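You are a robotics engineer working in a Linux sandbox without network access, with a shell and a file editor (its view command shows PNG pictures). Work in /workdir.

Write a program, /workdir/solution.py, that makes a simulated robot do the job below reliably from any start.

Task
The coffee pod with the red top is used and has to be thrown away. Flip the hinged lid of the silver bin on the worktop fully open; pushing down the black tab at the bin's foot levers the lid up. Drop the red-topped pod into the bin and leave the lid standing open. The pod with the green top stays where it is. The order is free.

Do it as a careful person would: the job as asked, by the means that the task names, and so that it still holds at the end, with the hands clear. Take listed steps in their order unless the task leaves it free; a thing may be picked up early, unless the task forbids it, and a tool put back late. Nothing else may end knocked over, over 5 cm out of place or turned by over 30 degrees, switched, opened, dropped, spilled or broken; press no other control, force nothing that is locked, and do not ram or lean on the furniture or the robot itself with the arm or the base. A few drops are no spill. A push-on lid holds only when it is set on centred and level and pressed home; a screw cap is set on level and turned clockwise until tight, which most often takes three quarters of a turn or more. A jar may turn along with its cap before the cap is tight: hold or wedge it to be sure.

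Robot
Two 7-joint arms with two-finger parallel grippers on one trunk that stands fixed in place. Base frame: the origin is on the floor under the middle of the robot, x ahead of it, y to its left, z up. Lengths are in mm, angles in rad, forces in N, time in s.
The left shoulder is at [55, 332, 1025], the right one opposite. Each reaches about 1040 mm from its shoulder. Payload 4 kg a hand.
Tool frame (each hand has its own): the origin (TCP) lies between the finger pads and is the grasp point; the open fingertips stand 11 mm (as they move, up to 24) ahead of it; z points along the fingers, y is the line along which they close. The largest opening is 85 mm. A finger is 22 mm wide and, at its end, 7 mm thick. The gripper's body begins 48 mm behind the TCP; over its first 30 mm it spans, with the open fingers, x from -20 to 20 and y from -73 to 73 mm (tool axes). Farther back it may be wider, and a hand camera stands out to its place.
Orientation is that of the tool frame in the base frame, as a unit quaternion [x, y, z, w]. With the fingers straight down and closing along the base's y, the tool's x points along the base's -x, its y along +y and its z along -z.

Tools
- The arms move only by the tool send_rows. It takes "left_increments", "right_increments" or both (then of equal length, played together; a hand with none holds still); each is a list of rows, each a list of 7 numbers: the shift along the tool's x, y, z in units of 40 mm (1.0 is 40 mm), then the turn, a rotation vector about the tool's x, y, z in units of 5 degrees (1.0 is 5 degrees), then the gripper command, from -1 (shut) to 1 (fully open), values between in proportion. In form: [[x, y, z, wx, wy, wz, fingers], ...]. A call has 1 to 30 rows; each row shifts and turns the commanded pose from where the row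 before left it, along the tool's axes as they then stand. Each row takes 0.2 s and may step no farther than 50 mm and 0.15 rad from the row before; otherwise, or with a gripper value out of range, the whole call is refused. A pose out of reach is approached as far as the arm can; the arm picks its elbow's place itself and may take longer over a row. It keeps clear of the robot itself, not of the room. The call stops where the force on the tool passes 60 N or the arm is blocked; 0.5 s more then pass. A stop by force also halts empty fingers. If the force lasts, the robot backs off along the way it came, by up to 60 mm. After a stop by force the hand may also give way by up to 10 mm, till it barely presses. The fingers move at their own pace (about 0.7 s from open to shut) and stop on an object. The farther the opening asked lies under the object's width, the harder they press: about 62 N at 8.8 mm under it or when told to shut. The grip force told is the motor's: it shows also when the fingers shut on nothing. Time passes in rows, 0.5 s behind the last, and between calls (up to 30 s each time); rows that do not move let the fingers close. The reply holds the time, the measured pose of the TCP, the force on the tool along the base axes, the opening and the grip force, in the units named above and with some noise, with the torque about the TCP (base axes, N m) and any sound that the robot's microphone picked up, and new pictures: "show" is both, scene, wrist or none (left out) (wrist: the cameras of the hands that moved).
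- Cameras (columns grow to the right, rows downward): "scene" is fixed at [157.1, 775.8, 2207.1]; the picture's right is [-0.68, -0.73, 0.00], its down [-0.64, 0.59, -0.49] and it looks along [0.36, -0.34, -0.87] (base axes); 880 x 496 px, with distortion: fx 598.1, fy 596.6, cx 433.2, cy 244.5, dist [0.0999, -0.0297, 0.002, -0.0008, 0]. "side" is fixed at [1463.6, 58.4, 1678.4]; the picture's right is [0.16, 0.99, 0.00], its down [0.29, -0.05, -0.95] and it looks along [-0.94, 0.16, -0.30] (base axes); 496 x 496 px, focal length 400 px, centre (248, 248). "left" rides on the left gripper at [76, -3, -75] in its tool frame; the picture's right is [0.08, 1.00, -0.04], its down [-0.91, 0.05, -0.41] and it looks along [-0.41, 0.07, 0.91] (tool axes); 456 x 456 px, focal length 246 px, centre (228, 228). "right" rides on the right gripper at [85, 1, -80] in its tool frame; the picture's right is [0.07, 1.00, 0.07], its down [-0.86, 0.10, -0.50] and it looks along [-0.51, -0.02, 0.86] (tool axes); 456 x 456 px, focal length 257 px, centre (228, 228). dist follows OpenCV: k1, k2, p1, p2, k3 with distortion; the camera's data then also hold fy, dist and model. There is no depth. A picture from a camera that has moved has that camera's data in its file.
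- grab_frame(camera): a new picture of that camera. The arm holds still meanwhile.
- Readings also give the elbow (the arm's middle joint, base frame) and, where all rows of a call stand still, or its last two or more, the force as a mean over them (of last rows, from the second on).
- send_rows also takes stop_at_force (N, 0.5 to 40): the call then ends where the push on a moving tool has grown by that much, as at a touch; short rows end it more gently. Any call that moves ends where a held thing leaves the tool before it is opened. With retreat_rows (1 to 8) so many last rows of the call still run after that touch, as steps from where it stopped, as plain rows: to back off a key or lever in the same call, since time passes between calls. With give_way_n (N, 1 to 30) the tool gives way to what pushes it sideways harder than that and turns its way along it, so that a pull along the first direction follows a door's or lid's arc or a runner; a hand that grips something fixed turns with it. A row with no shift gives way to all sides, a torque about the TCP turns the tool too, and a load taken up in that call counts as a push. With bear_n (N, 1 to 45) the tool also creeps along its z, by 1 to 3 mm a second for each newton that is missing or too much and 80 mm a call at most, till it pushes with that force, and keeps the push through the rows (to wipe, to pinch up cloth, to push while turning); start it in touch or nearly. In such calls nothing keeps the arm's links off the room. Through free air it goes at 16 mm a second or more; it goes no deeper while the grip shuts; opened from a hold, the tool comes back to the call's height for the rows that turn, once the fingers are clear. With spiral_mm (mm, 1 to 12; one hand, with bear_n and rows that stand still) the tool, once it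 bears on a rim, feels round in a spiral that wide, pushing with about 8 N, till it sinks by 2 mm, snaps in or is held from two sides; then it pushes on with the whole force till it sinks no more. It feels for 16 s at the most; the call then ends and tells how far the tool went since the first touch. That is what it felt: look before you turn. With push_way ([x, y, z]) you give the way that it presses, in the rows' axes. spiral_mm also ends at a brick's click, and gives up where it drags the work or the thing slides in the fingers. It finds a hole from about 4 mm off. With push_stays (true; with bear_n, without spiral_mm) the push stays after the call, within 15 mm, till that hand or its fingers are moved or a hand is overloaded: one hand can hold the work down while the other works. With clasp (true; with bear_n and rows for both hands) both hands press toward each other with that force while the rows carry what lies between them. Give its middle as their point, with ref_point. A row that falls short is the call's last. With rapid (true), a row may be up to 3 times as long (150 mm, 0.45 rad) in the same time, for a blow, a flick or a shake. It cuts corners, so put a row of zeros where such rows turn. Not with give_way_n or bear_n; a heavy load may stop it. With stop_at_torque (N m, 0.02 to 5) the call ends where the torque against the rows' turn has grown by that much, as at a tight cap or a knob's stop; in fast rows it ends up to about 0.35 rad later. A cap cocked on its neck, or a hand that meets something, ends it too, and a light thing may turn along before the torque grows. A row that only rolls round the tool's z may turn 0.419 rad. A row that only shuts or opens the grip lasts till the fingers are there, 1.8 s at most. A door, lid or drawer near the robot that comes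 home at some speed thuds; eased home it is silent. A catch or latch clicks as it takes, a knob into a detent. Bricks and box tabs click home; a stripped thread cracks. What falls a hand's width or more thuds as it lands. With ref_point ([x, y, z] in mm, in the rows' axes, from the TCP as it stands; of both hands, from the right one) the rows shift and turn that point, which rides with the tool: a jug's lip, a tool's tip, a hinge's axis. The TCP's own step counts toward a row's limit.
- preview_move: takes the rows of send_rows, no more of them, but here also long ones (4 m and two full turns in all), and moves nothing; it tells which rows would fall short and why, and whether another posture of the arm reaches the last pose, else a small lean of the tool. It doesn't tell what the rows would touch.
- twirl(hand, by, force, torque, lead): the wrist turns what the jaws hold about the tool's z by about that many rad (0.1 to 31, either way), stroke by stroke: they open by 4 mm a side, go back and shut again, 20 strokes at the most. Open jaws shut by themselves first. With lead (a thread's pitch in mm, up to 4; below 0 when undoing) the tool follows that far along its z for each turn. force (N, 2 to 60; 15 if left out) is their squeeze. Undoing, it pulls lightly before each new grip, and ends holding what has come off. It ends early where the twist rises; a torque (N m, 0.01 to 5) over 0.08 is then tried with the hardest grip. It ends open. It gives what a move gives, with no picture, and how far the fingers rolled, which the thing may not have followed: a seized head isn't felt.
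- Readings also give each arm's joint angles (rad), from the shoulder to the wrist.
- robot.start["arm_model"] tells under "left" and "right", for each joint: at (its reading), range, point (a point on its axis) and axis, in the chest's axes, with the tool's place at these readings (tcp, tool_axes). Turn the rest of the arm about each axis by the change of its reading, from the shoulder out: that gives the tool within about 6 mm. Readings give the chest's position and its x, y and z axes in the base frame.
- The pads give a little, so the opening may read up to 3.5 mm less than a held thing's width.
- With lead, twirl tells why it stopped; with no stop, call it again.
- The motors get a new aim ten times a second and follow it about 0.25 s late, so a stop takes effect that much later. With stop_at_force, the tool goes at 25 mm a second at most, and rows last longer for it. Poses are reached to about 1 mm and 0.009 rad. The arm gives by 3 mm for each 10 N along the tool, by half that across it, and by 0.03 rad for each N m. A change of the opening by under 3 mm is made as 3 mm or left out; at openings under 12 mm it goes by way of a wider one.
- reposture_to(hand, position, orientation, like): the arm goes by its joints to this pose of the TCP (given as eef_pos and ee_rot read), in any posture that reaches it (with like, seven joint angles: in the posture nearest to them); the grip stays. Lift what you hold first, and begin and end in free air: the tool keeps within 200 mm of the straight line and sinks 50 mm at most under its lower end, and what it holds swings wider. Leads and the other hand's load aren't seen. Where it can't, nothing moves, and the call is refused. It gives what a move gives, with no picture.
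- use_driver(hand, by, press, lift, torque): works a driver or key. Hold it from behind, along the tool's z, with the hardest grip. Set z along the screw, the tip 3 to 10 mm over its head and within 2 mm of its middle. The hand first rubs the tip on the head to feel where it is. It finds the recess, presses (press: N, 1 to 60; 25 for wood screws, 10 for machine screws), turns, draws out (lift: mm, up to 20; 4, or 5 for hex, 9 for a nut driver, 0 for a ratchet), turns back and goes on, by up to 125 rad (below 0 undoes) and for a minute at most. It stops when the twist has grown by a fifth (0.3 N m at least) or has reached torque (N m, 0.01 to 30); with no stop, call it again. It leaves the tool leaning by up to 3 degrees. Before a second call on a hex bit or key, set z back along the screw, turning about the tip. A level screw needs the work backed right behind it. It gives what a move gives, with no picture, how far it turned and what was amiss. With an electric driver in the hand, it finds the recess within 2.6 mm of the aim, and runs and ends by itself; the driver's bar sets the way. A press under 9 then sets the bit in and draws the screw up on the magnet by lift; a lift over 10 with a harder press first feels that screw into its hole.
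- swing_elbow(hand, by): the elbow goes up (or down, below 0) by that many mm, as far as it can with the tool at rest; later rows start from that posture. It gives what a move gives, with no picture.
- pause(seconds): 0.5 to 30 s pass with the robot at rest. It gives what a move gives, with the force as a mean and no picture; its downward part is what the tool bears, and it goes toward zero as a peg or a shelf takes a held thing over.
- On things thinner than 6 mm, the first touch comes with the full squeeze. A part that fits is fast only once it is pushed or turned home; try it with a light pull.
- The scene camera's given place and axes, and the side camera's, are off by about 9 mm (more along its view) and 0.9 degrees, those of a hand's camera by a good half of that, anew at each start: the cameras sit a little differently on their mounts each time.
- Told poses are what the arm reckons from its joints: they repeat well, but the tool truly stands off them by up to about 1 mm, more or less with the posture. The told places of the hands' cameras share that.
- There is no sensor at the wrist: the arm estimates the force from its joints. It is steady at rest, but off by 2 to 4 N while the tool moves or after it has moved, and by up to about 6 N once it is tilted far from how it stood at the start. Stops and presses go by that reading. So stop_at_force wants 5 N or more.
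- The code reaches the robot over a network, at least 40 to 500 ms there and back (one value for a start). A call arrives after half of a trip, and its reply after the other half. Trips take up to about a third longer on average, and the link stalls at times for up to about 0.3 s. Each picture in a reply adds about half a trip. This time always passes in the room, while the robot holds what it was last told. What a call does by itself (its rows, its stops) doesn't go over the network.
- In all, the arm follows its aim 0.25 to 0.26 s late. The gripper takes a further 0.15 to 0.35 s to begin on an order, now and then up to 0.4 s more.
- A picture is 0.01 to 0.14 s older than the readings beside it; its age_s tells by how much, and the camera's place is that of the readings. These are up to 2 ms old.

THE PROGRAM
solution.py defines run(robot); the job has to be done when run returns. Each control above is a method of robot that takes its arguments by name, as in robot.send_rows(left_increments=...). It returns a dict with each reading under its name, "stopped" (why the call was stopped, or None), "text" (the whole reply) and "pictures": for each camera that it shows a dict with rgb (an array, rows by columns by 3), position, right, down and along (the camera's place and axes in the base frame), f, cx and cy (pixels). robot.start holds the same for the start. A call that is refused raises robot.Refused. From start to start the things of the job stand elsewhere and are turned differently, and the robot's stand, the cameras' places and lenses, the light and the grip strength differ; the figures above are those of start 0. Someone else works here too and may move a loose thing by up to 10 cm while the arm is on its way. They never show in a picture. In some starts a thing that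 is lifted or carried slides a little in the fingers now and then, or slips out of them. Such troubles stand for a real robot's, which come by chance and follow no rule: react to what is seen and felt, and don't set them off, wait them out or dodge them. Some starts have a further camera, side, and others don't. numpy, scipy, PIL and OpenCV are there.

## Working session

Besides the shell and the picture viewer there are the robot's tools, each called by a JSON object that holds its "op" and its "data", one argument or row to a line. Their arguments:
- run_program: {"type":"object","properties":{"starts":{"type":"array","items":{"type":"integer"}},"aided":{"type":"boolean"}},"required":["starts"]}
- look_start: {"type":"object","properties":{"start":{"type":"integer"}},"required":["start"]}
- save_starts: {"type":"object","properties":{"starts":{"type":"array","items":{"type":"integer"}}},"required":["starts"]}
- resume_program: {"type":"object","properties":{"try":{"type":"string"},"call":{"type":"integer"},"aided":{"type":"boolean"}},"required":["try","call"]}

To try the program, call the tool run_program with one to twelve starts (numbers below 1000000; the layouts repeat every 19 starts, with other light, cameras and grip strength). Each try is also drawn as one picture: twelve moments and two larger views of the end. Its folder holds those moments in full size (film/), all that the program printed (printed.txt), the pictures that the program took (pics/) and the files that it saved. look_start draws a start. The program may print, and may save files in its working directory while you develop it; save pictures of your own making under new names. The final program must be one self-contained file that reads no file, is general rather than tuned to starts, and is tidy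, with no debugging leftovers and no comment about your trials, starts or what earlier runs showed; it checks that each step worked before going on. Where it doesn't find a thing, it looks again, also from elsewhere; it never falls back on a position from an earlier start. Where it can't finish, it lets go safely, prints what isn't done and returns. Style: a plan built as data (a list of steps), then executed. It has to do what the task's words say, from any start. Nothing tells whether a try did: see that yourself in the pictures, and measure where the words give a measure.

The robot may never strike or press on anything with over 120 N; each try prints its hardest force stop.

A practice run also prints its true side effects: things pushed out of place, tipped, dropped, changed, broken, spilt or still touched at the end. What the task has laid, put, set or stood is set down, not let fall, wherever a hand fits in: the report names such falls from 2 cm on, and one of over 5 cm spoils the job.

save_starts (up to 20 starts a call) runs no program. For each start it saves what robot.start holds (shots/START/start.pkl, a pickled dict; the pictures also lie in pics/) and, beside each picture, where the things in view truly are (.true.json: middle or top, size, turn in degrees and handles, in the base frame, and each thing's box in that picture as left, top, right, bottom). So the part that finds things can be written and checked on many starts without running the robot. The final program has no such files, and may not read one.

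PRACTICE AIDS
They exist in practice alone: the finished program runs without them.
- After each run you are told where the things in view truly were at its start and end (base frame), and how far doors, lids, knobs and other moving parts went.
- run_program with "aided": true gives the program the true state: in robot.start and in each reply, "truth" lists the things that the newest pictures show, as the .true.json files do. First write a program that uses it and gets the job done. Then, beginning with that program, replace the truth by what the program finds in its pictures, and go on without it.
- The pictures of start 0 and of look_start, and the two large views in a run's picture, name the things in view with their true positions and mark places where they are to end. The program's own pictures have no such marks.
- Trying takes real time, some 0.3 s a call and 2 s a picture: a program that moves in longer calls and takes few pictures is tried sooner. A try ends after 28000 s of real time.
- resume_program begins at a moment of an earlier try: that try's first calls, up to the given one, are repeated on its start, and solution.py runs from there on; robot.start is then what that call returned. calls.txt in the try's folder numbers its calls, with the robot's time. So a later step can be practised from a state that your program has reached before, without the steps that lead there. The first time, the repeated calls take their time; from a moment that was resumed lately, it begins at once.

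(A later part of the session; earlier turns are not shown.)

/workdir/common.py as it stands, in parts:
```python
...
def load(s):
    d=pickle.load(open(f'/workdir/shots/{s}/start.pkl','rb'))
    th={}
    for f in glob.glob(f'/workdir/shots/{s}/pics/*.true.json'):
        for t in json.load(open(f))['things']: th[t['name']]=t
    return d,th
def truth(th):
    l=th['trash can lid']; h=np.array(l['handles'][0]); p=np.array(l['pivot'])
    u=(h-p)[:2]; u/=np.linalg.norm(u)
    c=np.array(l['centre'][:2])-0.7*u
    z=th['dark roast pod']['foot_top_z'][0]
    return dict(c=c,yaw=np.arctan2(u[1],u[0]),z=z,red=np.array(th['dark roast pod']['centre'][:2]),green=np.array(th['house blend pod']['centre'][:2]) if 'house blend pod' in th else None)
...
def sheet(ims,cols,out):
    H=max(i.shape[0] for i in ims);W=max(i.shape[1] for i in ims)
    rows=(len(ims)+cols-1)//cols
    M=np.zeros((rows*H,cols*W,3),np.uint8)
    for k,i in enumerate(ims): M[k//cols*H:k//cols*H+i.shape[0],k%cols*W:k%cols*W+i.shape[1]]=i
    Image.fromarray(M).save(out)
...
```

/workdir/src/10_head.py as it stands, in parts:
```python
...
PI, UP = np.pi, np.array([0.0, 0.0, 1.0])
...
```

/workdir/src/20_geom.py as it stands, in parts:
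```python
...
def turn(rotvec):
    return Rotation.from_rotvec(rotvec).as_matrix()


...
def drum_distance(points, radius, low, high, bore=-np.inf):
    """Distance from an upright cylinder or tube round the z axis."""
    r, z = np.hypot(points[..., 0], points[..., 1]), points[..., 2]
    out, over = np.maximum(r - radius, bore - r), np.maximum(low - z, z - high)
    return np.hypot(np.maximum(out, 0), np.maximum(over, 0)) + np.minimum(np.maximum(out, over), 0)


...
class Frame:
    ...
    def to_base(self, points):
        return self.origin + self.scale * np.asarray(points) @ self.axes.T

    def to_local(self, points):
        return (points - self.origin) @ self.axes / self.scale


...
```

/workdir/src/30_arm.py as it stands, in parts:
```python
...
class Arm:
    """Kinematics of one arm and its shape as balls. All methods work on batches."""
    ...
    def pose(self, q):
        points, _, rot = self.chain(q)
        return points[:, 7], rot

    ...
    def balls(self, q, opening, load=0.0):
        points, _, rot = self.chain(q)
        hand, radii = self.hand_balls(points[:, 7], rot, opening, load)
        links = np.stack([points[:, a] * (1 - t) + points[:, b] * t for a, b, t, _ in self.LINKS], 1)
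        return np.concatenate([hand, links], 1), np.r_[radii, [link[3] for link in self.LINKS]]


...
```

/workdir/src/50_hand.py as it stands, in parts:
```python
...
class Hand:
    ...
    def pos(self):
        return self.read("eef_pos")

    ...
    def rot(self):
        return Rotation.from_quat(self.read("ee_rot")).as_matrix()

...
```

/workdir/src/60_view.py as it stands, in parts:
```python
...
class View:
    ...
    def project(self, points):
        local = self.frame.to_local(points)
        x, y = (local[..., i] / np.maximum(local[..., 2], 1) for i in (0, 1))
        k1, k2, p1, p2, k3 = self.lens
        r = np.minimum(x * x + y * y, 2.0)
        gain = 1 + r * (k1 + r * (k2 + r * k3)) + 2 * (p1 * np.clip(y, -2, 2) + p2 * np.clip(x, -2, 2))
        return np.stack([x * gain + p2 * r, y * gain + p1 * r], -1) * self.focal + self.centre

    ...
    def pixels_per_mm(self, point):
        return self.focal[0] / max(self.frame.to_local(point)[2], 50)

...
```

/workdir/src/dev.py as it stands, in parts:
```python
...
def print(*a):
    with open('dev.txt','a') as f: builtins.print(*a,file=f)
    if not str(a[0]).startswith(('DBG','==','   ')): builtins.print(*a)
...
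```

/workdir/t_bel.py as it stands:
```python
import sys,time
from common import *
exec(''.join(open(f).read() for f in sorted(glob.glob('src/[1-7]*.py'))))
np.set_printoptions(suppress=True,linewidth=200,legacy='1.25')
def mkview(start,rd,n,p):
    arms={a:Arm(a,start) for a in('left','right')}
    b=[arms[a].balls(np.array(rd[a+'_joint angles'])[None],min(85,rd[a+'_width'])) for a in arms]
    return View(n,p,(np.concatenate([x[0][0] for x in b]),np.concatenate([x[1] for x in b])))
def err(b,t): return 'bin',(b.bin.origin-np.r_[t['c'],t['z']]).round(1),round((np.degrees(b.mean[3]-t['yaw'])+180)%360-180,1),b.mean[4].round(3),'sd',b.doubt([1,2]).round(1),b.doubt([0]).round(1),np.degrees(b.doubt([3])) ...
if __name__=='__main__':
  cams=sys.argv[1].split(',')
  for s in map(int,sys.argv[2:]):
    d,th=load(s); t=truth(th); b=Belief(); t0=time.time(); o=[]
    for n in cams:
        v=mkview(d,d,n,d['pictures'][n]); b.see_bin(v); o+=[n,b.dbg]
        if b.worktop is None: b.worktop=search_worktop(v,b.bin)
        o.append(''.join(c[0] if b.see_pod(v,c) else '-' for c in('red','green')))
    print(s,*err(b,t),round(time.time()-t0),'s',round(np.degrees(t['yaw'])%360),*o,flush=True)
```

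View /workdir/runs/026_start250/film.png

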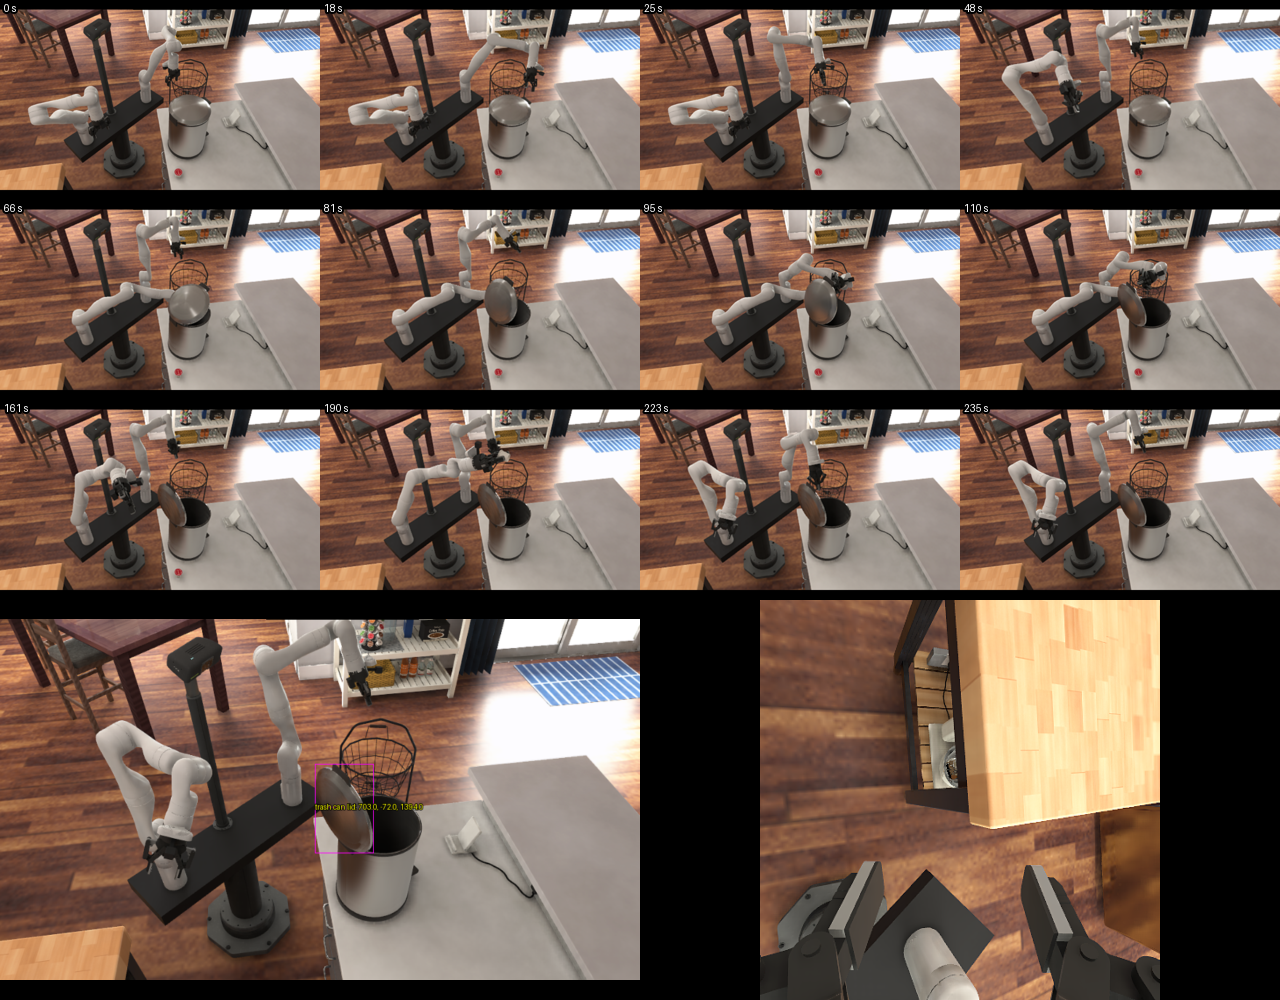

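```bash
cd /workdir && cat > t_cl.py <<'E'
from t_bel import *
ims=[]
for d in sys.argv[1:]:
    s=int(d.split('start')[1]); st,L=pickle.load(open(d+'/log.pkl','rb')); t=truth(load(s%19)[1])
    k=[i for i,e in enumerate(L) if e['lid']][0]
    for e in L[k-1:k+1]:
        n=L[k-1]['pics'][-1][0]; arm=Arm(n,st); q=np.array(e['rd'][n+'_joint angles'])
        c,r=arm.balls(q[None],0.); B=Frame(np.r_[t['c'],e['mean'][0]],turn(t['yaw']*UP))
        g=drum_distance(B.to_local(c[0]),125,0,345)-r; pos,rot=arm.pose(q[None])
        print(d,n,q.round(2),[(i,round(g[i]),((c[0,i]-pos[0])@rot[0]).round().tolist(),r[i]) for i in np.argsort(g)[:5]],'bin in tool',((B.to_base([0,0,B.to_local(c[0,g.argmin()])[2]])-pos[0])@rot[0]).round())
        for nn,p in e['pics']:
            if nn in('scene','side'):
                v=mkview(st,e['rd'],nn,p); cc=B.to_base([60,0,170]); u=v.project(cc); kk=400/(600*v.pixels_per_mm(cc))
                ims.append(cv2.warpAffine(p['rgb'],np.array([[kk,0,200-kk*u[0]],[0,kk,200-kk*u[1]]]),(400,400)))
sheet(ims,4,'v/a.png')
E
python t_cl.py runs/026_start250 runs/026_start307
```

```text
runs/026_start250 right [ 0.93  1.04 -0.    0.7   0.94  0.83  0.17] [(7, 12, [0.0, 42.0, -58.0], 24.0), (9, 14, [-0.0, 45.0, -88.0], 25.0), (12, 14, [-0.0, -0.0, -72.0], 34.0), (13, 16, [0.0, -0.0, -110.0], 44.0), (5, 20, [-0.0, 20.0, -26.0], 19.0)] bin in tool [-157.   74.  -47.]
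runs/026_start250 right [0.94 1.09 0.06 0.78 0.99 0.73 0.02] [(7, 8, [0.0, 42.0, -58.0], 24.0), (9, 9, [-0.0, 45.0, -88.0], 25.0), (12, 10, [-0.0, 0.0, -72.0], 34.0), (13, 10, [0.0, 0.0, -110.0], 44.0), (5, 16, [-0.0, 20.0, -26.0], 19.0)] bin in tool [-154.   72.  -51.]
runs/026_start307 right [0.97 1.07 0.2  0.62 0.66 0.83 0.32] [(7, 10, [0.0, 42.0, -58.0], 24.0), (9, 12, [-0.0, 45.0, -88.0], 25.0), (12, 12, [0.0, -0.0, -72.0], 34.0), (13, 12, [-0.0, -0.0, -110.0], 44.0), (5, 19, [-0.0, 20.0, -26.0], 19.0)] bin in tool [-157.   70.  -52.]
runs/026_start307 right [1.   1.12 0.27 0.74 0.7  0.69 0.17] [(7, 10, [-0.0, 42.0, -58.0], 24.0), (13, 10, [0.0, -0.0, -110.0], 44.0), (9, 11, [0.0, 45.0, -88.0], 25.0), (12, 11, [0.0, -0.0, -72.0], 34.0), (5, 19, [0.0, 20.0, -26.0], 19.0)] bin in tool [-157.   69.  -55.]
```

View /workdir/v/a.png

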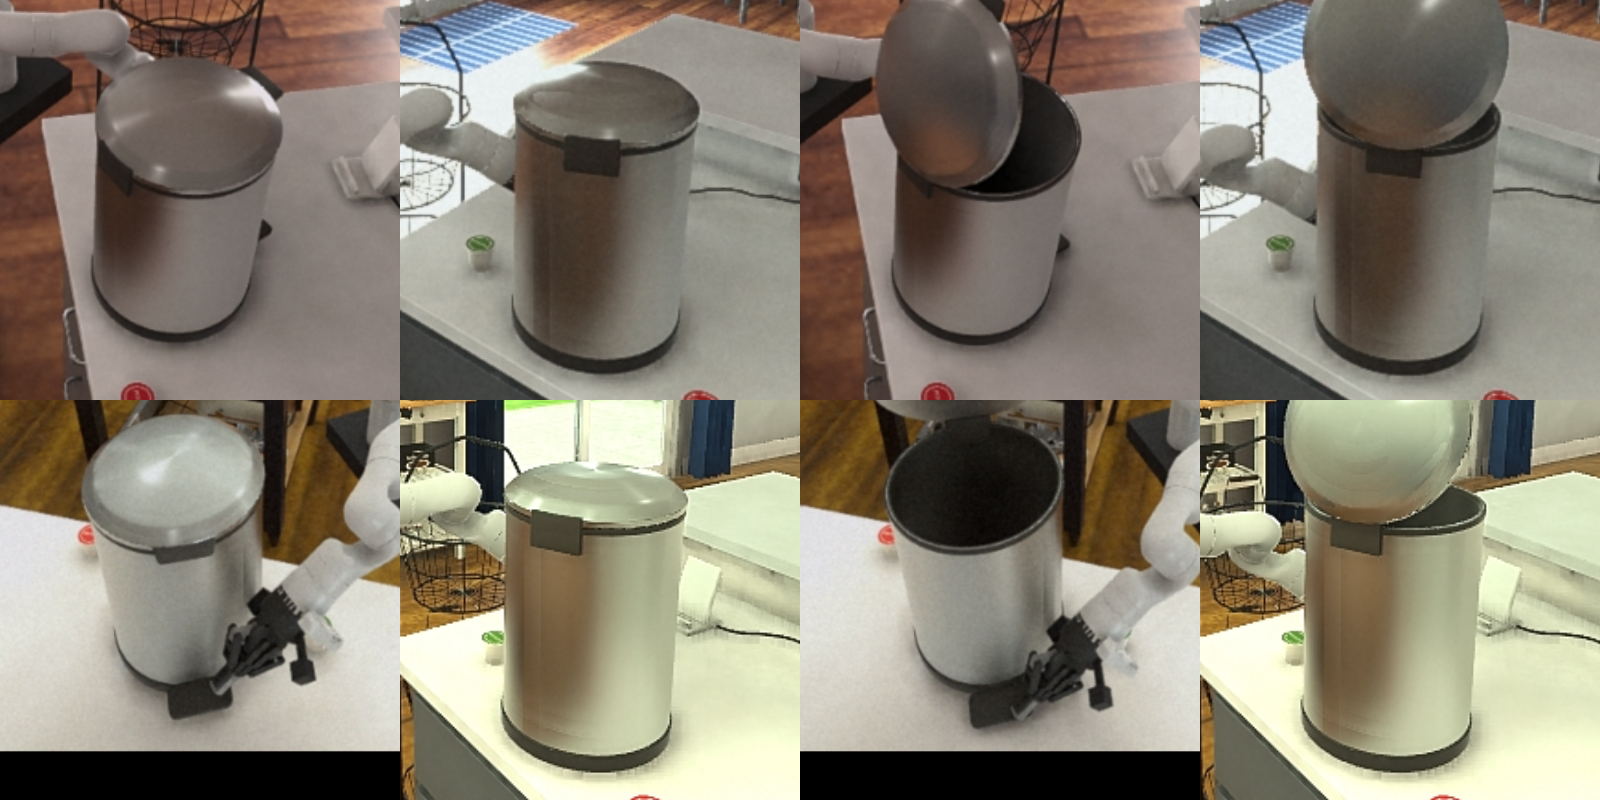

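```bash
cd /workdir && wc -l src/*.py && cat build.sh && cat src/10_head.py src/20_geom.py src/30_arm.py
```

```text
    47 src/10_head.py
    81 src/20_geom.py
   137 src/30_arm.py
   167 src/40_plan.py
   162 src/45_strokes.py
    90 src/50_hand.py
   118 src/60_view.py
   269 src/65_find.py
   238 src/70_belief.py
   417 src/80_job.py
    80 src/90_run.py
    49 src/dev.py
    53 src/exp1.py
    31 src/exp2.py
    17 src/exp3.py
    40 src/exp4.py
    39 src/exp5.py
    27 src/exp6.py
  2062 total
cd /workdir; cat src/[1-9]*.py src/dev.py > solution.py; python -c "import solution"
python lint.py
"""Open the pedal bin, throw the red-topped pod in and leave the lid standing open.

The pedal levers the lid about three quarters of the way up. One hand holds the pedal down while
the other eases the lid on to its stop, where it stands by itself. Lengths are in mm, angles in rad.
"""
from dataclasses import dataclass, replace

import cv2
import numpy as np
from scipy import ndimage
from scipy.spatial.transform import Rotation

PI, UP = np.pi, np.array([0.0, 0.0, 1.0])
RNG = np.random.default_rng(0)
OPEN, RELEASE, SHUT = 85.0, 68.0, 0.0

# The bin, in its own frame: origin under its middle, x toward the pedal, z up.
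BIN_RADIUS, BIN_HEIGHT = 125.0, 345.0
HINGE = np.array([-126.0, 0.0, 349.0])
LID_RADIUS, LID_DOME, LID_UNDERSIDE = 125.0, 32.0, -4.3
LID_CAUGHT, LID_BY_PEDAL, LID_STANDS, LID_AT_STOP, LID_OPEN = np.radians([15.0, 68.0, 76.0, 91.2, 94.0])
PEDAL_SPOT, PEDAL_TRAVEL = np.array([155.0, 0.0, 44.0]), 30.0
POD_RADIUS, POD_HEIGHT, POD_BULK = 23.2, 43.5, 33.0
GRIP_HEIGHT = 30.0          # of the TCP over the pod's foot
WORKTOP_HEIGHT = 914.0      # a standard worktop; the true height is measured

# Boxes round the fittings, from the worktop's free corner: x into its depth, y beyond its end.
FITTINGS = {
    "back wall": ((692, -3000, -50), (1200, 140, 170)),
    "raised bar": ((630, -3000, 110), (1200, 140, 170)),
    "plug": ((655, -530, -50), (700, -455, 110)),
    "phone stand, foot": ((460, -285, -50), (610, -160, 48)),
    "phone stand, back": ((495, -285, -50), (610, -160, 130)),
    "small tap": ((355, -930, -50), (590, -850, 320)),
    "large tap": ((280, -1190, -50), (600, -1080, 450)),
}
SINK = ((133, -1295, -200), (445, -825, 200))
# The wire basket beyond the worktop's end: its bow's radius and middle height, its rim's radius and height.
BASKET_BOW, BASKET_RIM = (154.0, 141.0), (138.0, 111.0)
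# The robot's mast and head, in the base frame.
TRUNK = (((-120, -45, 700), (-20, 45, 1500)), ((-150, -135, 1440), (70, 135, 1660)))


class Trouble(Exception):
    """A step did not work."""


# ---------------------------------------------------------------------------------- geometry

def norm(v):
    return np.linalg.norm(v, axis=-1)


def unit(v):
    return v / np.maximum(norm(v), 1e-9)[..., None]


def turn(rotvec):
    return Rotation.from_rotvec(rotvec).as_matrix()


def turn_between(a, b):
    """Rotation vector, in base axes, that takes orientation a to b."""
    return Rotation.from_matrix(b @ np.swapaxes(a, -1, -2)).as_rotvec()


def direction(heading, rise):
    heading, rise = np.broadcast_arrays(heading, rise)
    return np.stack([np.cos(rise) * np.cos(heading), np.cos(rise) * np.sin(heading), np.sin(rise)], -1)


def aimed(z, roll):
    """Tool orientations with the fingers along z. At roll 0 they close level, camera on top."""
    level = unit(np.cross(z, UP) + [0, 1e-6, 0])
    y = np.cos(roll)[:, None] * level + np.sin(roll)[:, None] * np.cross(z, level)
    return np.stack([np.cross(y, z), y, z], -1)


def box_distance(points, low, high):
    excess = np.maximum(np.subtract(low, points), points - high)
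    return norm(np.maximum(excess, 0)) + np.minimum(excess.max(-1), 0)


def drum_distance(points, radius, low, high, bore=-np.inf):
    """Distance from an upright cylinder or tube round the z axis."""
    r, z = np.hypot(points[..., 0], points[..., 1]), points[..., 2]
    out, over = np.maximum(r - radius, bore - r), np.maximum(low - z, z - high)
    return np.hypot(np.maximum(out, 0), np.maximum(over, 0)) + np.minimum(np.maximum(out, over), 0)


@dataclass
class Frame:
    origin: np.ndarray
    axes: np.ndarray
    scale: float = 1.0

    def to_base(self, points):
        return self.origin + self.scale * np.asarray(points) @ self.axes.T

    def to_local(self, points):
        return (points - self.origin) @ self.axes / self.scale


def lid_frame(bin_frame, angle):
    """Origin in the middle of the lid, level with the hinge; x toward its lip, z out of its dome."""
    tilt = turn([0, -angle, 0])
    middle = HINGE - HINGE[0] * tilt[:, 0]
    return Frame(bin_frame.to_base(middle), bin_frame.axes @ tilt, bin_frame.scale)


def hidden_by_bin(bin_frame, lid_angle, eyes, points):
    """Whether the bin's wall or lid lies between the eyes and the points."""
    eyes, points = np.broadcast_arrays(eyes, points)
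    start, way = bin_frame.to_local(eyes), (points - eyes) @ bin_frame.axes / bin_frame.scale
    a, b = (way[..., :2] ** 2).sum(-1) + 1e-9, (way[..., :2] * start[..., :2]).sum(-1)
    square = b * b - a * ((start[..., :2] ** 2).sum(-1) - (BIN_RADIUS - 2) ** 2)
    hidden = np.zeros(a.shape, bool)
    for sign in (-1, 1):
        t = (sign * np.sqrt(np.maximum(square, 0)) - b) / a
        hidden |= (square > 0) & (t > 0) & (t < 1) & (start[..., 2] + t * way[..., 2] < BIN_HEIGHT)
    lid = lid_frame(bin_frame, lid_angle)
    start, end = lid.to_local(eyes), lid.to_local(points)
    for height, radius in ((0, LID_RADIUS), (12, LID_RADIUS - 6), (26, 75)):
        t = (height - start[..., 2]) / (end[..., 2] - start[..., 2] + 1e-9)
        hidden |= (t > 0) & (t < 1) & (norm((start + t[..., None] * (end - start))[..., :2]) < radius)
    return hidden


# -------------------------------------------------------------------------------- kinematics

def fingertip(opening):
    """How far the fingertips stand ahead of the TCP."""
    return 24.0 - 13.0 * (opening / OPEN) ** 2


class Arm:
    """Kinematics of one arm and its shape as balls. All methods work on batches."""
    PADS = 4        # the first balls of the hand are the finger pads
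    LINKS = ((1, 3, 0.25, 55), (1, 3, 0.42, 55), (1, 3, 0.6, 55), (1, 3, 0.8, 60), (1, 3, 1.0, 68),
             (3, 5, 0.2, 58), (3, 5, 0.4, 52), (3, 5, 0.6, 48), (3, 5, 0.8, 50))

    def __init__(self, name, start):
        model = start["arm_model"][name]
        chest = Frame(np.array(start["chest position"]), np.array(start["chest axes"]).T)
        self.name = name
        self.zero = np.array(model["at"])
        self.low, self.high = np.array(model["range"]).T
        self.points = chest.to_base(model["point"] + [model["tcp"]])
        self.axes = unit(np.array(model["axis"]) @ chest.axes.T)
        self.tool = Rotation.from_matrix(chest.axes @ np.array(model["tool_axes"]).T).as_matrix()
        self.shoulder = self.points[1]
        camera = start["pictures"][name]
        self.eye = (camera["position"] - self.points[7]) @ self.tool
        self.gaze = unit(camera["along"] - 0.18 * camera["down"]) @ self.tool

    def chain(self, q):
        """Points on the joints with the TCP last, the joints' axes, and the tool's orientation."""
        rot = np.broadcast_to(np.eye(3), (len(q), 3, 3))
        points, axes = [np.broadcast_to(self.points[0], (len(q), 3))], []
        for j, axis in enumerate(self.axes):
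            angle = (q[:, j] - self.zero[j])[:, None, None]
            k = np.cross(np.eye(3), axis)
            axes.append(rot @ axis)
            rot = rot @ (np.eye(3) + np.sin(angle) * k + (1 - np.cos(angle)) * (k @ k))
            points.append(points[-1] + rot @ (self.points[j + 1] - self.points[j]))
        return np.stack(points, 1), np.stack(axes, 1), rot @ self.tool

    def pose(self, q):
        points, _, rot = self.chain(q)
        return points[:, 7], rot

    def solve(self, q, pos, rot, rounds):
        """Postures near q that put the tool at the poses, and by about how many mm they miss them."""
        for left in range(rounds, -1, -1):
            points, axes, now = self.chain(q)
            error = np.hstack([(pos - points[:, 7]) / 300, turn_between(now, rot)])
            if not left:
                return q, 300 * norm(error)
            jac = np.concatenate([np.cross(axes, points[:, 7:] - points[:, :7]) / 300, axes], 2)
            gram = np.swapaxes(jac, 1, 2) @ jac + 0.002 * np.eye(6)
            step = (jac @ np.linalg.solve(gram, error[..., None]))[..., 0]
            step /= np.maximum(np.abs(step).max(1, keepdims=True) / 0.6, 1)
            q = np.clip(q + step, self.low + 0.04, self.high - 0.04)

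    def slack(self, q):
        """How far postures are from the joints' ends and from a stretched elbow."""
        return np.minimum(np.minimum(q - self.low, self.high - q).min(1), (q[:, 3] - 0.2) * 0.7)

    def swivel(self, q):
        """How far the elbow is swung from straight over the line between shoulder and wrist."""
        points = self.chain(q)[0] - self.shoulder
        across = unit(np.cross(points[:, 5], points[:, 3])) * unit(np.cross(points[:, 5], UP))
        return np.arccos(across.sum(1).clip(-1, 1))

    def hand_balls(self, pos, rot, opening, load=0.0):
        tip, half = fingertip(opening), opening / 2
        pairs = [(0, half + 2, tip - 10, 12), (0, half + 4, tip - 28, 13), (0, half + 20, tip - 50, 19),
                 (0, 42 + 0.3 * half, -58, 24), (0, 45, -88, 25), (55, 24, -155, 30)]
        balls = [(x, side * y, z, r) for x, y, z, r in pairs for side in (-1, 1)]
        balls += [(0, 0, -72, 34), (0, 0, -110, 44), (0, 0, -150, 46), (0, 0, -190, 46), (0, 0, -230, 46),
                  (0, 0, -270, 50), (0, 0, -310, 56), (*(self.eye + [3, 0, -10]), 30), (52, 0, -108, 22)]
        if load:
            balls.append((0, 0, 10, load))
        balls = np.array(balls, float)
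        return pos[:, None] + balls[:, :3] @ np.swapaxes(rot, 1, 2), balls[:, 3]

    def balls(self, q, opening, load=0.0):
        points, _, rot = self.chain(q)
        hand, radii = self.hand_balls(points[:, 7], rot, opening, load)
        links = np.stack([points[:, a] * (1 - t) + points[:, b] * t for a, b, t, _ in self.LINKS], 1)
        return np.concatenate([hand, links], 1), np.r_[radii, [link[3] for link in self.LINKS]]


@dataclass
class Space:
    """What one arm has to keep clear of."""
    arm: Arm
    worktop: Frame
    basket: tuple           # the corners of the patch in which its middle lies, in the worktop's frame
    bin: Frame
    lid_angles: tuple       # every angle that the lid may take meanwhile
    others: tuple           # centres and radii of balls: the other arm, the pods
    opening: float = OPEN
    load: float = 0.0       # radius of what the hand holds
    doubt: float = 0.0      # how far the bin may be from where it is thought to be
    pedal: float = 45.0     # the height of the pedal
    touching: bool = False  # the pads may touch the bin and come close to the worktop

    def gap(self, centres, radii):
        """The least distance of each set of balls from anything."""
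        on_top, in_bin = self.worktop.to_local(centres), self.bin.to_local(centres)
        near = [drum_distance(in_bin, BIN_RADIUS, 0, BIN_HEIGHT, bore=BIN_RADIUS - 12),
                box_distance(in_bin, (120, -47, 0), (176, 47, self.pedal)),
                box_distance(in_bin, (-135, -37, 305), (-115, 37, 360))]
        for angle in self.lid_angles:
            in_lid = lid_frame(self.bin, angle).to_local(centres)
            near += [drum_distance(in_lid, LID_RADIUS, -4, 18), drum_distance(in_lid, 105, -4, LID_DOME),
                     box_distance(in_lid, (120, -37, 0), (145, 37, 8))]
        near = np.minimum(np.min(near, 0) * self.bin.scale - self.doubt, on_top[..., 2])
        if self.touching:
            near[:, :Arm.PADS] += 40
        rest = [box_distance(on_top, *box) for box in FITTINGS.values()]
        rest += [box_distance(centres, *box) for box in TRUNK]
        in_basket = on_top - np.clip(on_top, *self.basket)
        rest += [drum_distance(in_basket, BASKET_BOW[0] + 10, -200, BASKET_RIM[1] + 15),
                 drum_distance((in_basket - BASKET_BOW[1] * UP)[..., [0, 2, 1]], BASKET_BOW[0] + 15, -15, 15)]
        others, sizes = self.others
        squares = (centres ** 2).sum(-1)[..., None] + (others ** 2).sum(-1) - 2 * centres @ others.T
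        rest.append((np.sqrt(np.maximum(squares, 0)) - sizes).min(-1))
        return (np.minimum(near, np.min(rest, 0)) - radii).min(1)

    def hand_clearance(self, pos, rot):
        return self.gap(*self.arm.hand_balls(pos, rot, self.opening, self.load))

    def clearance(self, q):
        centres, radii = self.arm.balls(q, self.opening, self.load)
        hand = slice(0, -len(Arm.LINKS))
        own = drum_distance(centres[:, hand] - self.arm.shoulder, 75, -400, 90) - radii[hand]
        room = np.minimum(self.gap(centres, radii), own.min(1))
        if self.load:       # what is carried stays over the worktop, in case it slips
            x, y, _ = self.worktop.to_local(centres[:, hand][:, -1]).T
            room = np.minimum(room, 20 + 0.3 * np.min([x, -y, y - SINK[1][1]], 0))
        return room
```

```bash
cd /workdir && cat src/40_plan.py src/45_strokes.py
```

```text
# --------------------------------------------------------------------------- motion planning

UNFIT = -1000.0


def rehearse(spaces, pos, rot, seeds, rounds):
    """Postures along runs of poses; their clearance, slack and widest joint step; and how unworkable they are."""
    arm = spaces[0].arm
    track, missed = [np.clip(seeds, arm.low, arm.high)], 0.0
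    for k in range(len(spaces)):
        reached, error = arm.solve(track[-1], pos[:, k], rot[:, k], 6 if k else rounds)
        track, missed = track + [reached], np.maximum(missed, error)
    room = np.min([space.clearance(q) for space, q in zip(spaces, track[1:])], 0)
    slack = np.min([arm.slack(q) for q in track[1:]], 0)
    track = np.stack(track[1:], 1)
    jump = np.abs(np.diff(track, axis=1)).max((1, 2), initial=0)
    return track, room, slack, jump, np.max([missed - 2, 100 * (0.07 - slack), 100 * (jump - 0.65)], 0)


@dataclass
class Stroke:
    """A run of tool poses that one arm can follow, with its surroundings and its posture at each."""
    score: float
    spaces: tuple
    pos: np.ndarray
    rot: np.ndarray
    postures: np.ndarray
    lead_in: tuple = ()     # postures that lead to its beginning, where these were planned with it

    @property
    def bin(self):
        return self.spaces[0].bin

    def works_from(self, posture):
        """Whether the stroke begins at this posture and can be followed from it."""
        track, room, _, _, lack = rehearse(self.spaces, self.pos[None], self.rot[None], posture[None], 6)
        return np.abs(track[0, 0] - posture).max() < 0.05 and room[0] > 4 and lack[0] <= 0

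    def following(self, old, new):
        """The same stroke for a thing that is now known to stand in the new frame, not the old."""
        return replace(self, pos=new.to_base(old.to_local(self.pos)), rot=new.axes @ old.axes.T @ self.rot)


def best_strokes(shape, posture, least=6.0, ample=35.0, detour=2.5, haste=0.0, anchored=False):
    """Breed strokes of one shape for merit, clearance and ease. Returns the workable ones, best first.

    shape(pick) draws its free quantities by pick(low, high). It returns their merit and a list of
    stages, each with a space, positions and orientations. Anchored strokes begin in the given posture.
    """
    def express(genes):
        columns = iter(genes.T)
        merit, stages = shape(lambda low, high: low + (high - low) * next(columns))
        spaces, pos, rot = zip(*stages)
        return merit, spaces, np.stack(pos, 1), np.stack(rot, 1)

    def parents(fitness, count):
        pool = np.argsort(-fitness)[:max(np.sum(fitness > UNFIT), 120)]
        return pool[(RNG.random(count) ** 2 * len(pool)).astype(int)]

    def mutated(genes, width):
        return (genes + RNG.normal(0, width, genes.shape) * RNG.random((len(genes), 1))) % 1

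    genes = RNG.random((3000, 14))
    for last in (False, False, False, True):
        merit, spaces, pos, rot = express(genes)
        arm = spaces[0].arm
        room = np.min([space.hand_clearance(pos[:, k], rot[:, k]) for k, space in enumerate(spaces)], 0)
        lack = np.maximum(least - room, 0.3 * (norm(pos - 310 * rot[..., 2] - arm.shoulder).max(1) - 720))
        fitness = np.where(lack > 0, UNFIT - lack, merit + np.minimum(room, ample))
        if last or np.sum(fitness > UNFIT) > 300:
            break
        genes = mutated(genes[parents(fitness, 2000)], 0.2)

    genes = genes[parents(fitness, 1000)]
    seeds = RNG.uniform(arm.low, arm.high, (len(genes), 7)) * 0.8
    seeds[::2] = posture + RNG.normal(0, 0.5, seeds[::2].shape)
    strokes = []
    for rounds in (35, 10, 10):
        merit, spaces, pos, rot = express(genes)
        track, room, slack, jump, lack = rehearse(spaces, pos, rot, np.where(anchored, posture, seeds), rounds)
        lack = np.maximum(lack, least - room)
        score = (merit + np.minimum(room, ample) + 50 * np.minimum(slack, 0.35) - haste * jump
                 - 25 * arm.swivel(track[:, 0]) ** 3 - detour * norm(track[:, 0] - posture))
        fitness = np.where(lack > 0, UNFIT - lack, score)
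        strokes += [Stroke(score[i], spaces, pos[i], rot[i], track[i]) for i in np.flatnonzero(fitness > UNFIT)]
        chosen = parents(fitness, 400)
        genes, seeds = mutated(genes[chosen], 0.1), track[chosen, 0] + RNG.normal(0, 0.15, (len(chosen), 7))
    return sorted(strokes, key=lambda stroke: -stroke.score)


def distinct(strokes, count):
    """The best few strokes that differ clearly in posture."""
    chosen = []
    for stroke in strokes:
        if len(chosen) < count and all(norm(stroke.postures[0] - other.postures[0]) > 1.2 for other in chosen):
            chosen.append(stroke)
    return chosen


def between(a, b, step=0.03):
    return np.linspace(a, b, int(norm(b - a) / step) + 2)


def along(way):
    return np.concatenate([between(a, b) for a, b in zip(way, way[1:])])


def find_way(space, start, goal, margin):
    """Postures that lead from start to goal by straight joint moves, or None (RRT-Connect)."""
    ends = np.array([start, goal])
    at_ends = space.clearance(ends) - 3

    def free_part(a, b):
        """The postures from a toward b up to the first tight one, and whether they get to b."""
        q = between(a, b)
        wanted = np.minimum((at_ends + 40 * norm(q[:, None] - ends)).min(1), margin)
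        tight = np.flatnonzero(space.clearance(q) < wanted)
        return (q[:tight[0]], False) if len(tight) else (q, True)

    def grow(tree, target):
        branch = min(tree, key=lambda way: norm(way[-1] - target))
        q, whole = free_part(branch[-1], target)
        if whole or len(q) > 5:
            tree.append(branch + [target if whole else q[int(0.7 * len(q))]])
            return tree[-1], whole
        return branch, False

    def shorten(way):
        for _ in range(60):
            if len(way) < 3:
                break
            i, j = np.sort(RNG.choice(len(way) - 1, 2, replace=False))
            a, b = (way[k] + RNG.random() * (way[k + 1] - way[k]) for k in (i, j))
            if free_part(a, b)[1]:
                way = way[:i + 1] + [a, b] + way[j + 1:]
        short, i = [way[0]], 0
        while i < len(way) - 1:
            i = next(j for j in range(len(way) - 1, i, -1) if j == i + 1 or free_part(way[i], way[j])[1])
            short.append(way[i])
        return short

    if free_part(start, goal)[1]:
        return [start, goal]
    trees = [[[start]], [[goal]]]
    for attempt in range(300):
        side = attempt % 2
        near = start + RNG.random() * (goal - start) if attempt % 4 < 2 else ends[side]
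        target = near + RNG.normal(0, RNG.uniform(0.2, 1.0), 7)
        first, _ = grow(trees[side], np.clip(target, space.arm.low + 0.15, space.arm.high - 0.15))
        second, met = grow(trees[1 - side], first[-1])
        if met:
            way = first + second[-2::-1]
            return shorten(way[::-1] if side else way)
    return None


def short_legs(arm, a, b):
    """Cut a joint move into legs along which the tool goes fairly straight and no joint sags."""
    points = arm.chain(np.linspace(a, b, 11))[0]
    pos, heights = points[:, 7], points[..., 2]
    bulge = norm(pos - np.linspace(pos[0], pos[-1], 11)).max()
    sag = (heights[0] - heights).max() - max(pos[0, 2] - pos[-1, 2], 0)
    if bulge < 60 and sag < 45 and np.abs(b - a).max() < 1.6:
        return [b]
    return short_legs(arm, a, (a + b) / 2) + short_legs(arm, (a + b) / 2, b)


def leading_point(rot, way):
    """From the TCP to the part of the shut fingertips that touches first when they move that way."""
    sideways = np.clip(np.einsum("nij,ni->nj", rot[..., :2], np.broadcast_to(way, rot.shape[:2])) * 8, -1, 1)
    return np.einsum("nij,nj->ni", rot[..., :2], sideways * [11, 7]) + fingertip(SHUT) * rot[..., 2]


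def pedal_stages(space, rot, pick):
    """Shut fingers over the pedal, then with the pedal down."""
    out, aside = pick(-4, 12), pick(-35, 35)
    touch = space.bin.to_base(PEDAL_SPOT + np.c_[out, aside, 0 * out]) - leading_point(rot, -UP)
    over = replace(space, opening=SHUT, lid_angles=(0.0,))
    down = replace(over, touching=True, pedal=18.0, lid_angles=tuple(np.linspace(0, LID_OPEN, 7)))
    merit = -0.012 * aside ** 2 - 0.1 * out ** 2
    return merit, [(over, touch + 35 * UP, rot), (down, touch - PEDAL_TRAVEL * UP, rot)]


def lid_stage(space, angle, spot, rot, standoff=0.0):
    """Shut fingertips at, or a little before, a spot on the lid's underside."""
    lid = lid_frame(space.bin, angle)
    pos = lid.to_base(spot + (LID_UNDERSIDE - standoff) * UP) - leading_point(rot, lid.axes[:, 2])
    return replace(space, opening=SHUT, lid_angles=(angle,), touching=not standoff), pos, rot


def pedal_strokes(space, posture):
    def shape(pick):
        steep = pick(0.3, 1.4)
        merit, stages = pedal_stages(space, aimed(direction(pick(-PI, PI), -steep), pick(-PI, PI)), pick)
        return merit + 15 * np.sin(steep), stages

    return best_strokes(shape, posture)


def push_strokes(space, posture, first):
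    """Shut fingers before the underside of the raised lid, on with it to its stop, and back off."""
    def shape(pick):
        spot = direction(pick(-2, 2), 0.0) * 108 * np.sqrt(pick(0, 1))[:, None]
        slant = pick(0.05, 1.5)
        grip = aimed(direction(pick(-PI, PI), slant), pick(-PI, PI))
        lag = pick(0, 1) * np.minimum(slant / 0.8, 1)
        stages = []
        for angle, standoff in [(first, 32), (first, 0), ((first + LID_OPEN) / 2, 0), (LID_OPEN, 0), (LID_OPEN, 40)]:
            rot = lid_frame(space.bin, angle).axes @ turn(np.outer(lag, [0, angle - LID_OPEN, 0])) @ grip
            stages.append(lid_stage(space, angle, spot, rot, standoff))
        return 0.25 * spot[:, 0] + 15 * np.minimum(slant, 0.9), stages

    return best_strokes(shape, posture)


def catch_strokes(space, posture):
    """For one hand alone: pedal down, up under the sinking lid, on with it to its stop, and back off."""
    def shape(pick):
        bearing, roll = pick(-0.9, 0.9), pick(-PI, PI)
        spot = direction(bearing, 0.0) * pick(92, 106)[:, None]
        heading = np.arctan2(*space.bin.axes[1::-1, 0]) + PI + bearing + pick(-1.3, 1.3)
        low = aimed(direction(heading + pick(-0.5, 0.5), -pick(0.3, 0.9)), roll + pick(-0.5, 0.5))
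        level = aimed(direction(heading, pick(-0.3, 0.25)), roll)
        high = aimed(direction(heading + pick(-0.8, 0.8), pick(0, 1)), roll + pick(-1.2, 1.2))
        merit, stages = pedal_stages(space, low, pick)
        start, caught = stages[-1][1], lid_stage(space, LID_CAUGHT, spot, level)[1]
        beside = caught + 66 * unit(spot) @ space.bin.axes.T
        lid_shut = replace(stages[0][0], touching=True)
        for share, pos in ((0.33, start + 0.36 * (beside - start)), (0.66, start + 0.72 * (beside - start)),
                           (0.95, 0.55 * beside + 0.45 * caught), (1.0, caught)):
            stages.append((lid_shut, pos, turn(share * turn_between(low, level)) @ low))
        for share in np.linspace(0, 1, 8):
            angle = LID_CAUGHT + share * (LID_OPEN - LID_CAUGHT)
            stages.append(lid_stage(space, angle, spot, turn(share * turn_between(level, high)) @ level))
        stages.append(lid_stage(space, LID_OPEN, spot, high, 40))
        slant = high[..., 2] @ lid_frame(space.bin, LID_OPEN).axes[:, 2]
        return np.where(slant > 0.03, merit + 10 * slant - 5 * np.abs(bearing), 2 * UNFIT), stages

    return best_strokes(shape, posture, haste=40)


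def grasp_strokes(space, posture, foot, fallen, cramped):
    """Open fingers short of the pod, round it, and lifting it. In a cramped place they may come askew."""
    def shape(pick):
        lean, roll = pick(0.02, 1.4 if cramped else 1.1), cramped * pick(-0.5, 0.5)
        rot = aimed(direction(pick(-PI, PI), lean - PI / 2), PI * np.round(pick(0, 1)) + roll / np.sin(lean))
        at = foot + (POD_HEIGHT / 2 if fallen else GRIP_HEIGHT) * UP - (8 if fallen or cramped else 0) * rot[..., 2]
        back = unit(cramped * pick(0, 2)[:, None] * unit(UP - rot[..., 1] * rot[:, 2:, 1]) - rot[..., 2])
        return -12 * np.abs(lean - 0.4) - 40 * np.abs(roll), [
            (free, at + 80 * back, rot), (replace(free, touching=True), at, rot),
            (replace(free, opening=2 * POD_RADIUS), at + 60 * unit(UP + cramped * back), rot)]

    free = replace(space, opening=RELEASE if cramped else OPEN)
    return best_strokes(shape, posture, least=2 if cramped else 6)


def drop_stages(space, rot, pick):
    """The pod over the bin's mouth, then in it."""
    aside, height = pick(0, 55), pick(-30, 50)
    at = space.bin.to_base(direction(pick(-PI, PI), 0.0) * aside[:, None] + np.outer(BIN_HEIGHT + height, UP))
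    over = at - 45 * rot[..., 2] + np.outer(55 - height + 30 * rot[:, 2, 2], UP).clip(0)
    return -0.25 * (aside + height), [(replace(space, opening=2 * POD_RADIUS, load=POD_BULK), over, rot),
                                      (replace(space, opening=RELEASE, load=POD_BULK), at, rot)]


def drop_strokes(space, posture):
    def shape(pick):
        fingers = direction(pick(-PI, PI), -pick(0.07, 1.52))
        return drop_stages(space, aimed(fingers, PI * np.round(pick(0, 1)) + pick(-0.3, 0.3)), pick)

    return best_strokes(shape, posture, least=10, detour=6)


def carry_strokes(space, posture):
    """From that posture in one short curve over the bin's rim and into its mouth."""
    def shape(pick):
        tilt = turn(np.c_[pick(-0.5, 0.5), pick(-1.1, 1.1)] @ np.eye(2, 3))
        last = turn(np.outer(pick(-2.2, 2.2), UP)) @ first @ tilt
        merit, stages = drop_stages(space, last, pick)
        loaded, end, _ = stages[0]
        bend = direction(bearing + pick(-1.6, 1.6), 0.0) * pick(150, 520)[:, None] + np.outer(pick(280, 540), UP)
        shares, pace = np.linspace(0, 1, 11) ** 1.3, np.exp(pick(-0.4, 0.7))[:, None]
        curve = [(1 - s) ** 2 * start + 2 * s * (1 - s) * (space.bin.origin + bend) + s ** 2 * end for s in shares]
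        turns = [turn(s ** pace * turn_between(first, last)) @ first for s in shares]
        merit -= 0.1 * norm(np.diff(curve, axis=0)).sum(0) + 10 * norm(last[:, 2] - first[:, 2])
        return merit + 2 * UNFIT * (last[:, 2, 2] > -0.07), [*zip([loaded] * len(shares), curve, turns), stages[1]]

    start, first = space.arm.pose(posture[None])
    bearing = np.arctan2(*(start[0] - space.bin.origin)[1::-1])
    strokes = best_strokes(shape, posture, least=12, haste=20, anchored=True)[:30]
    return [stroke for stroke in strokes if stroke.spaces[0].clearance(along(stroke.postures)).min() > 11]


def detour_strokes(space, posture):
    """From that posture by any free way to the bin's mouth and into it."""
    strokes = []
    for drop in distinct(drop_strokes(space, posture), 3):
        ways = (find_way(drop.spaces[0], posture, drop.postures[0], margin) for margin in (28, 16))
        way = next(filter(None, ways), None)
        if way:
            length = norm(np.diff(space.arm.pose(along(way))[0], axis=0)).sum()
            strokes.append(replace(drop, score=drop.score - 0.1 * length, lead_in=way))
    return sorted(strokes, key=lambda stroke: -stroke.score)


def view_strokes(space, posture, target, side, distance, strictness):
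    """Poses from which the hand's camera sees the target, best from that far and, more or less strictly, that side."""
    def shape(pick):
        back = unit(unit(side) + pick(0, 1.3)[:, None] * direction(pick(-PI, PI), np.arcsin(pick(-1, 1))))
        far = pick(0.85, 1.7)
        rot = aimed(-back, pick(-PI, PI)) @ aimed(space.arm.gaze[None], np.zeros(1))[0].T
        eye = target + distance * back * far[:, None]
        merit = strictness * (back @ unit(side) - 1) - 50 * np.abs(far - 1)
        merit[hidden_by_bin(space.bin, space.lid_angles[-1], eye, target)] = 2 * UNFIT
        return merit, [(space, eye - rot @ space.arm.eye, rot)]

    return best_strokes(shape, posture, least=20, ample=50, detour=5)


def rest_strokes(space, posture, things):
    """Poses beside the hand's own shoulder, well away from the things."""
    def shape(pick):
        pos = np.c_[pick(120, 380), pick(380, 640) * np.sign(space.arm.shoulder[1]), pick(1100, 1260)]
        rot = aimed(direction(pick(-PI, PI), -pick(0.9, 1.55)), pick(-PI, PI))
        return 0.2 * np.minimum(norm((pos[:, None] - things)[..., :2]).min(1), 480), [(space, pos, rot)]

    return best_strokes(shape, posture, least=20, ample=70, detour=6)
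```

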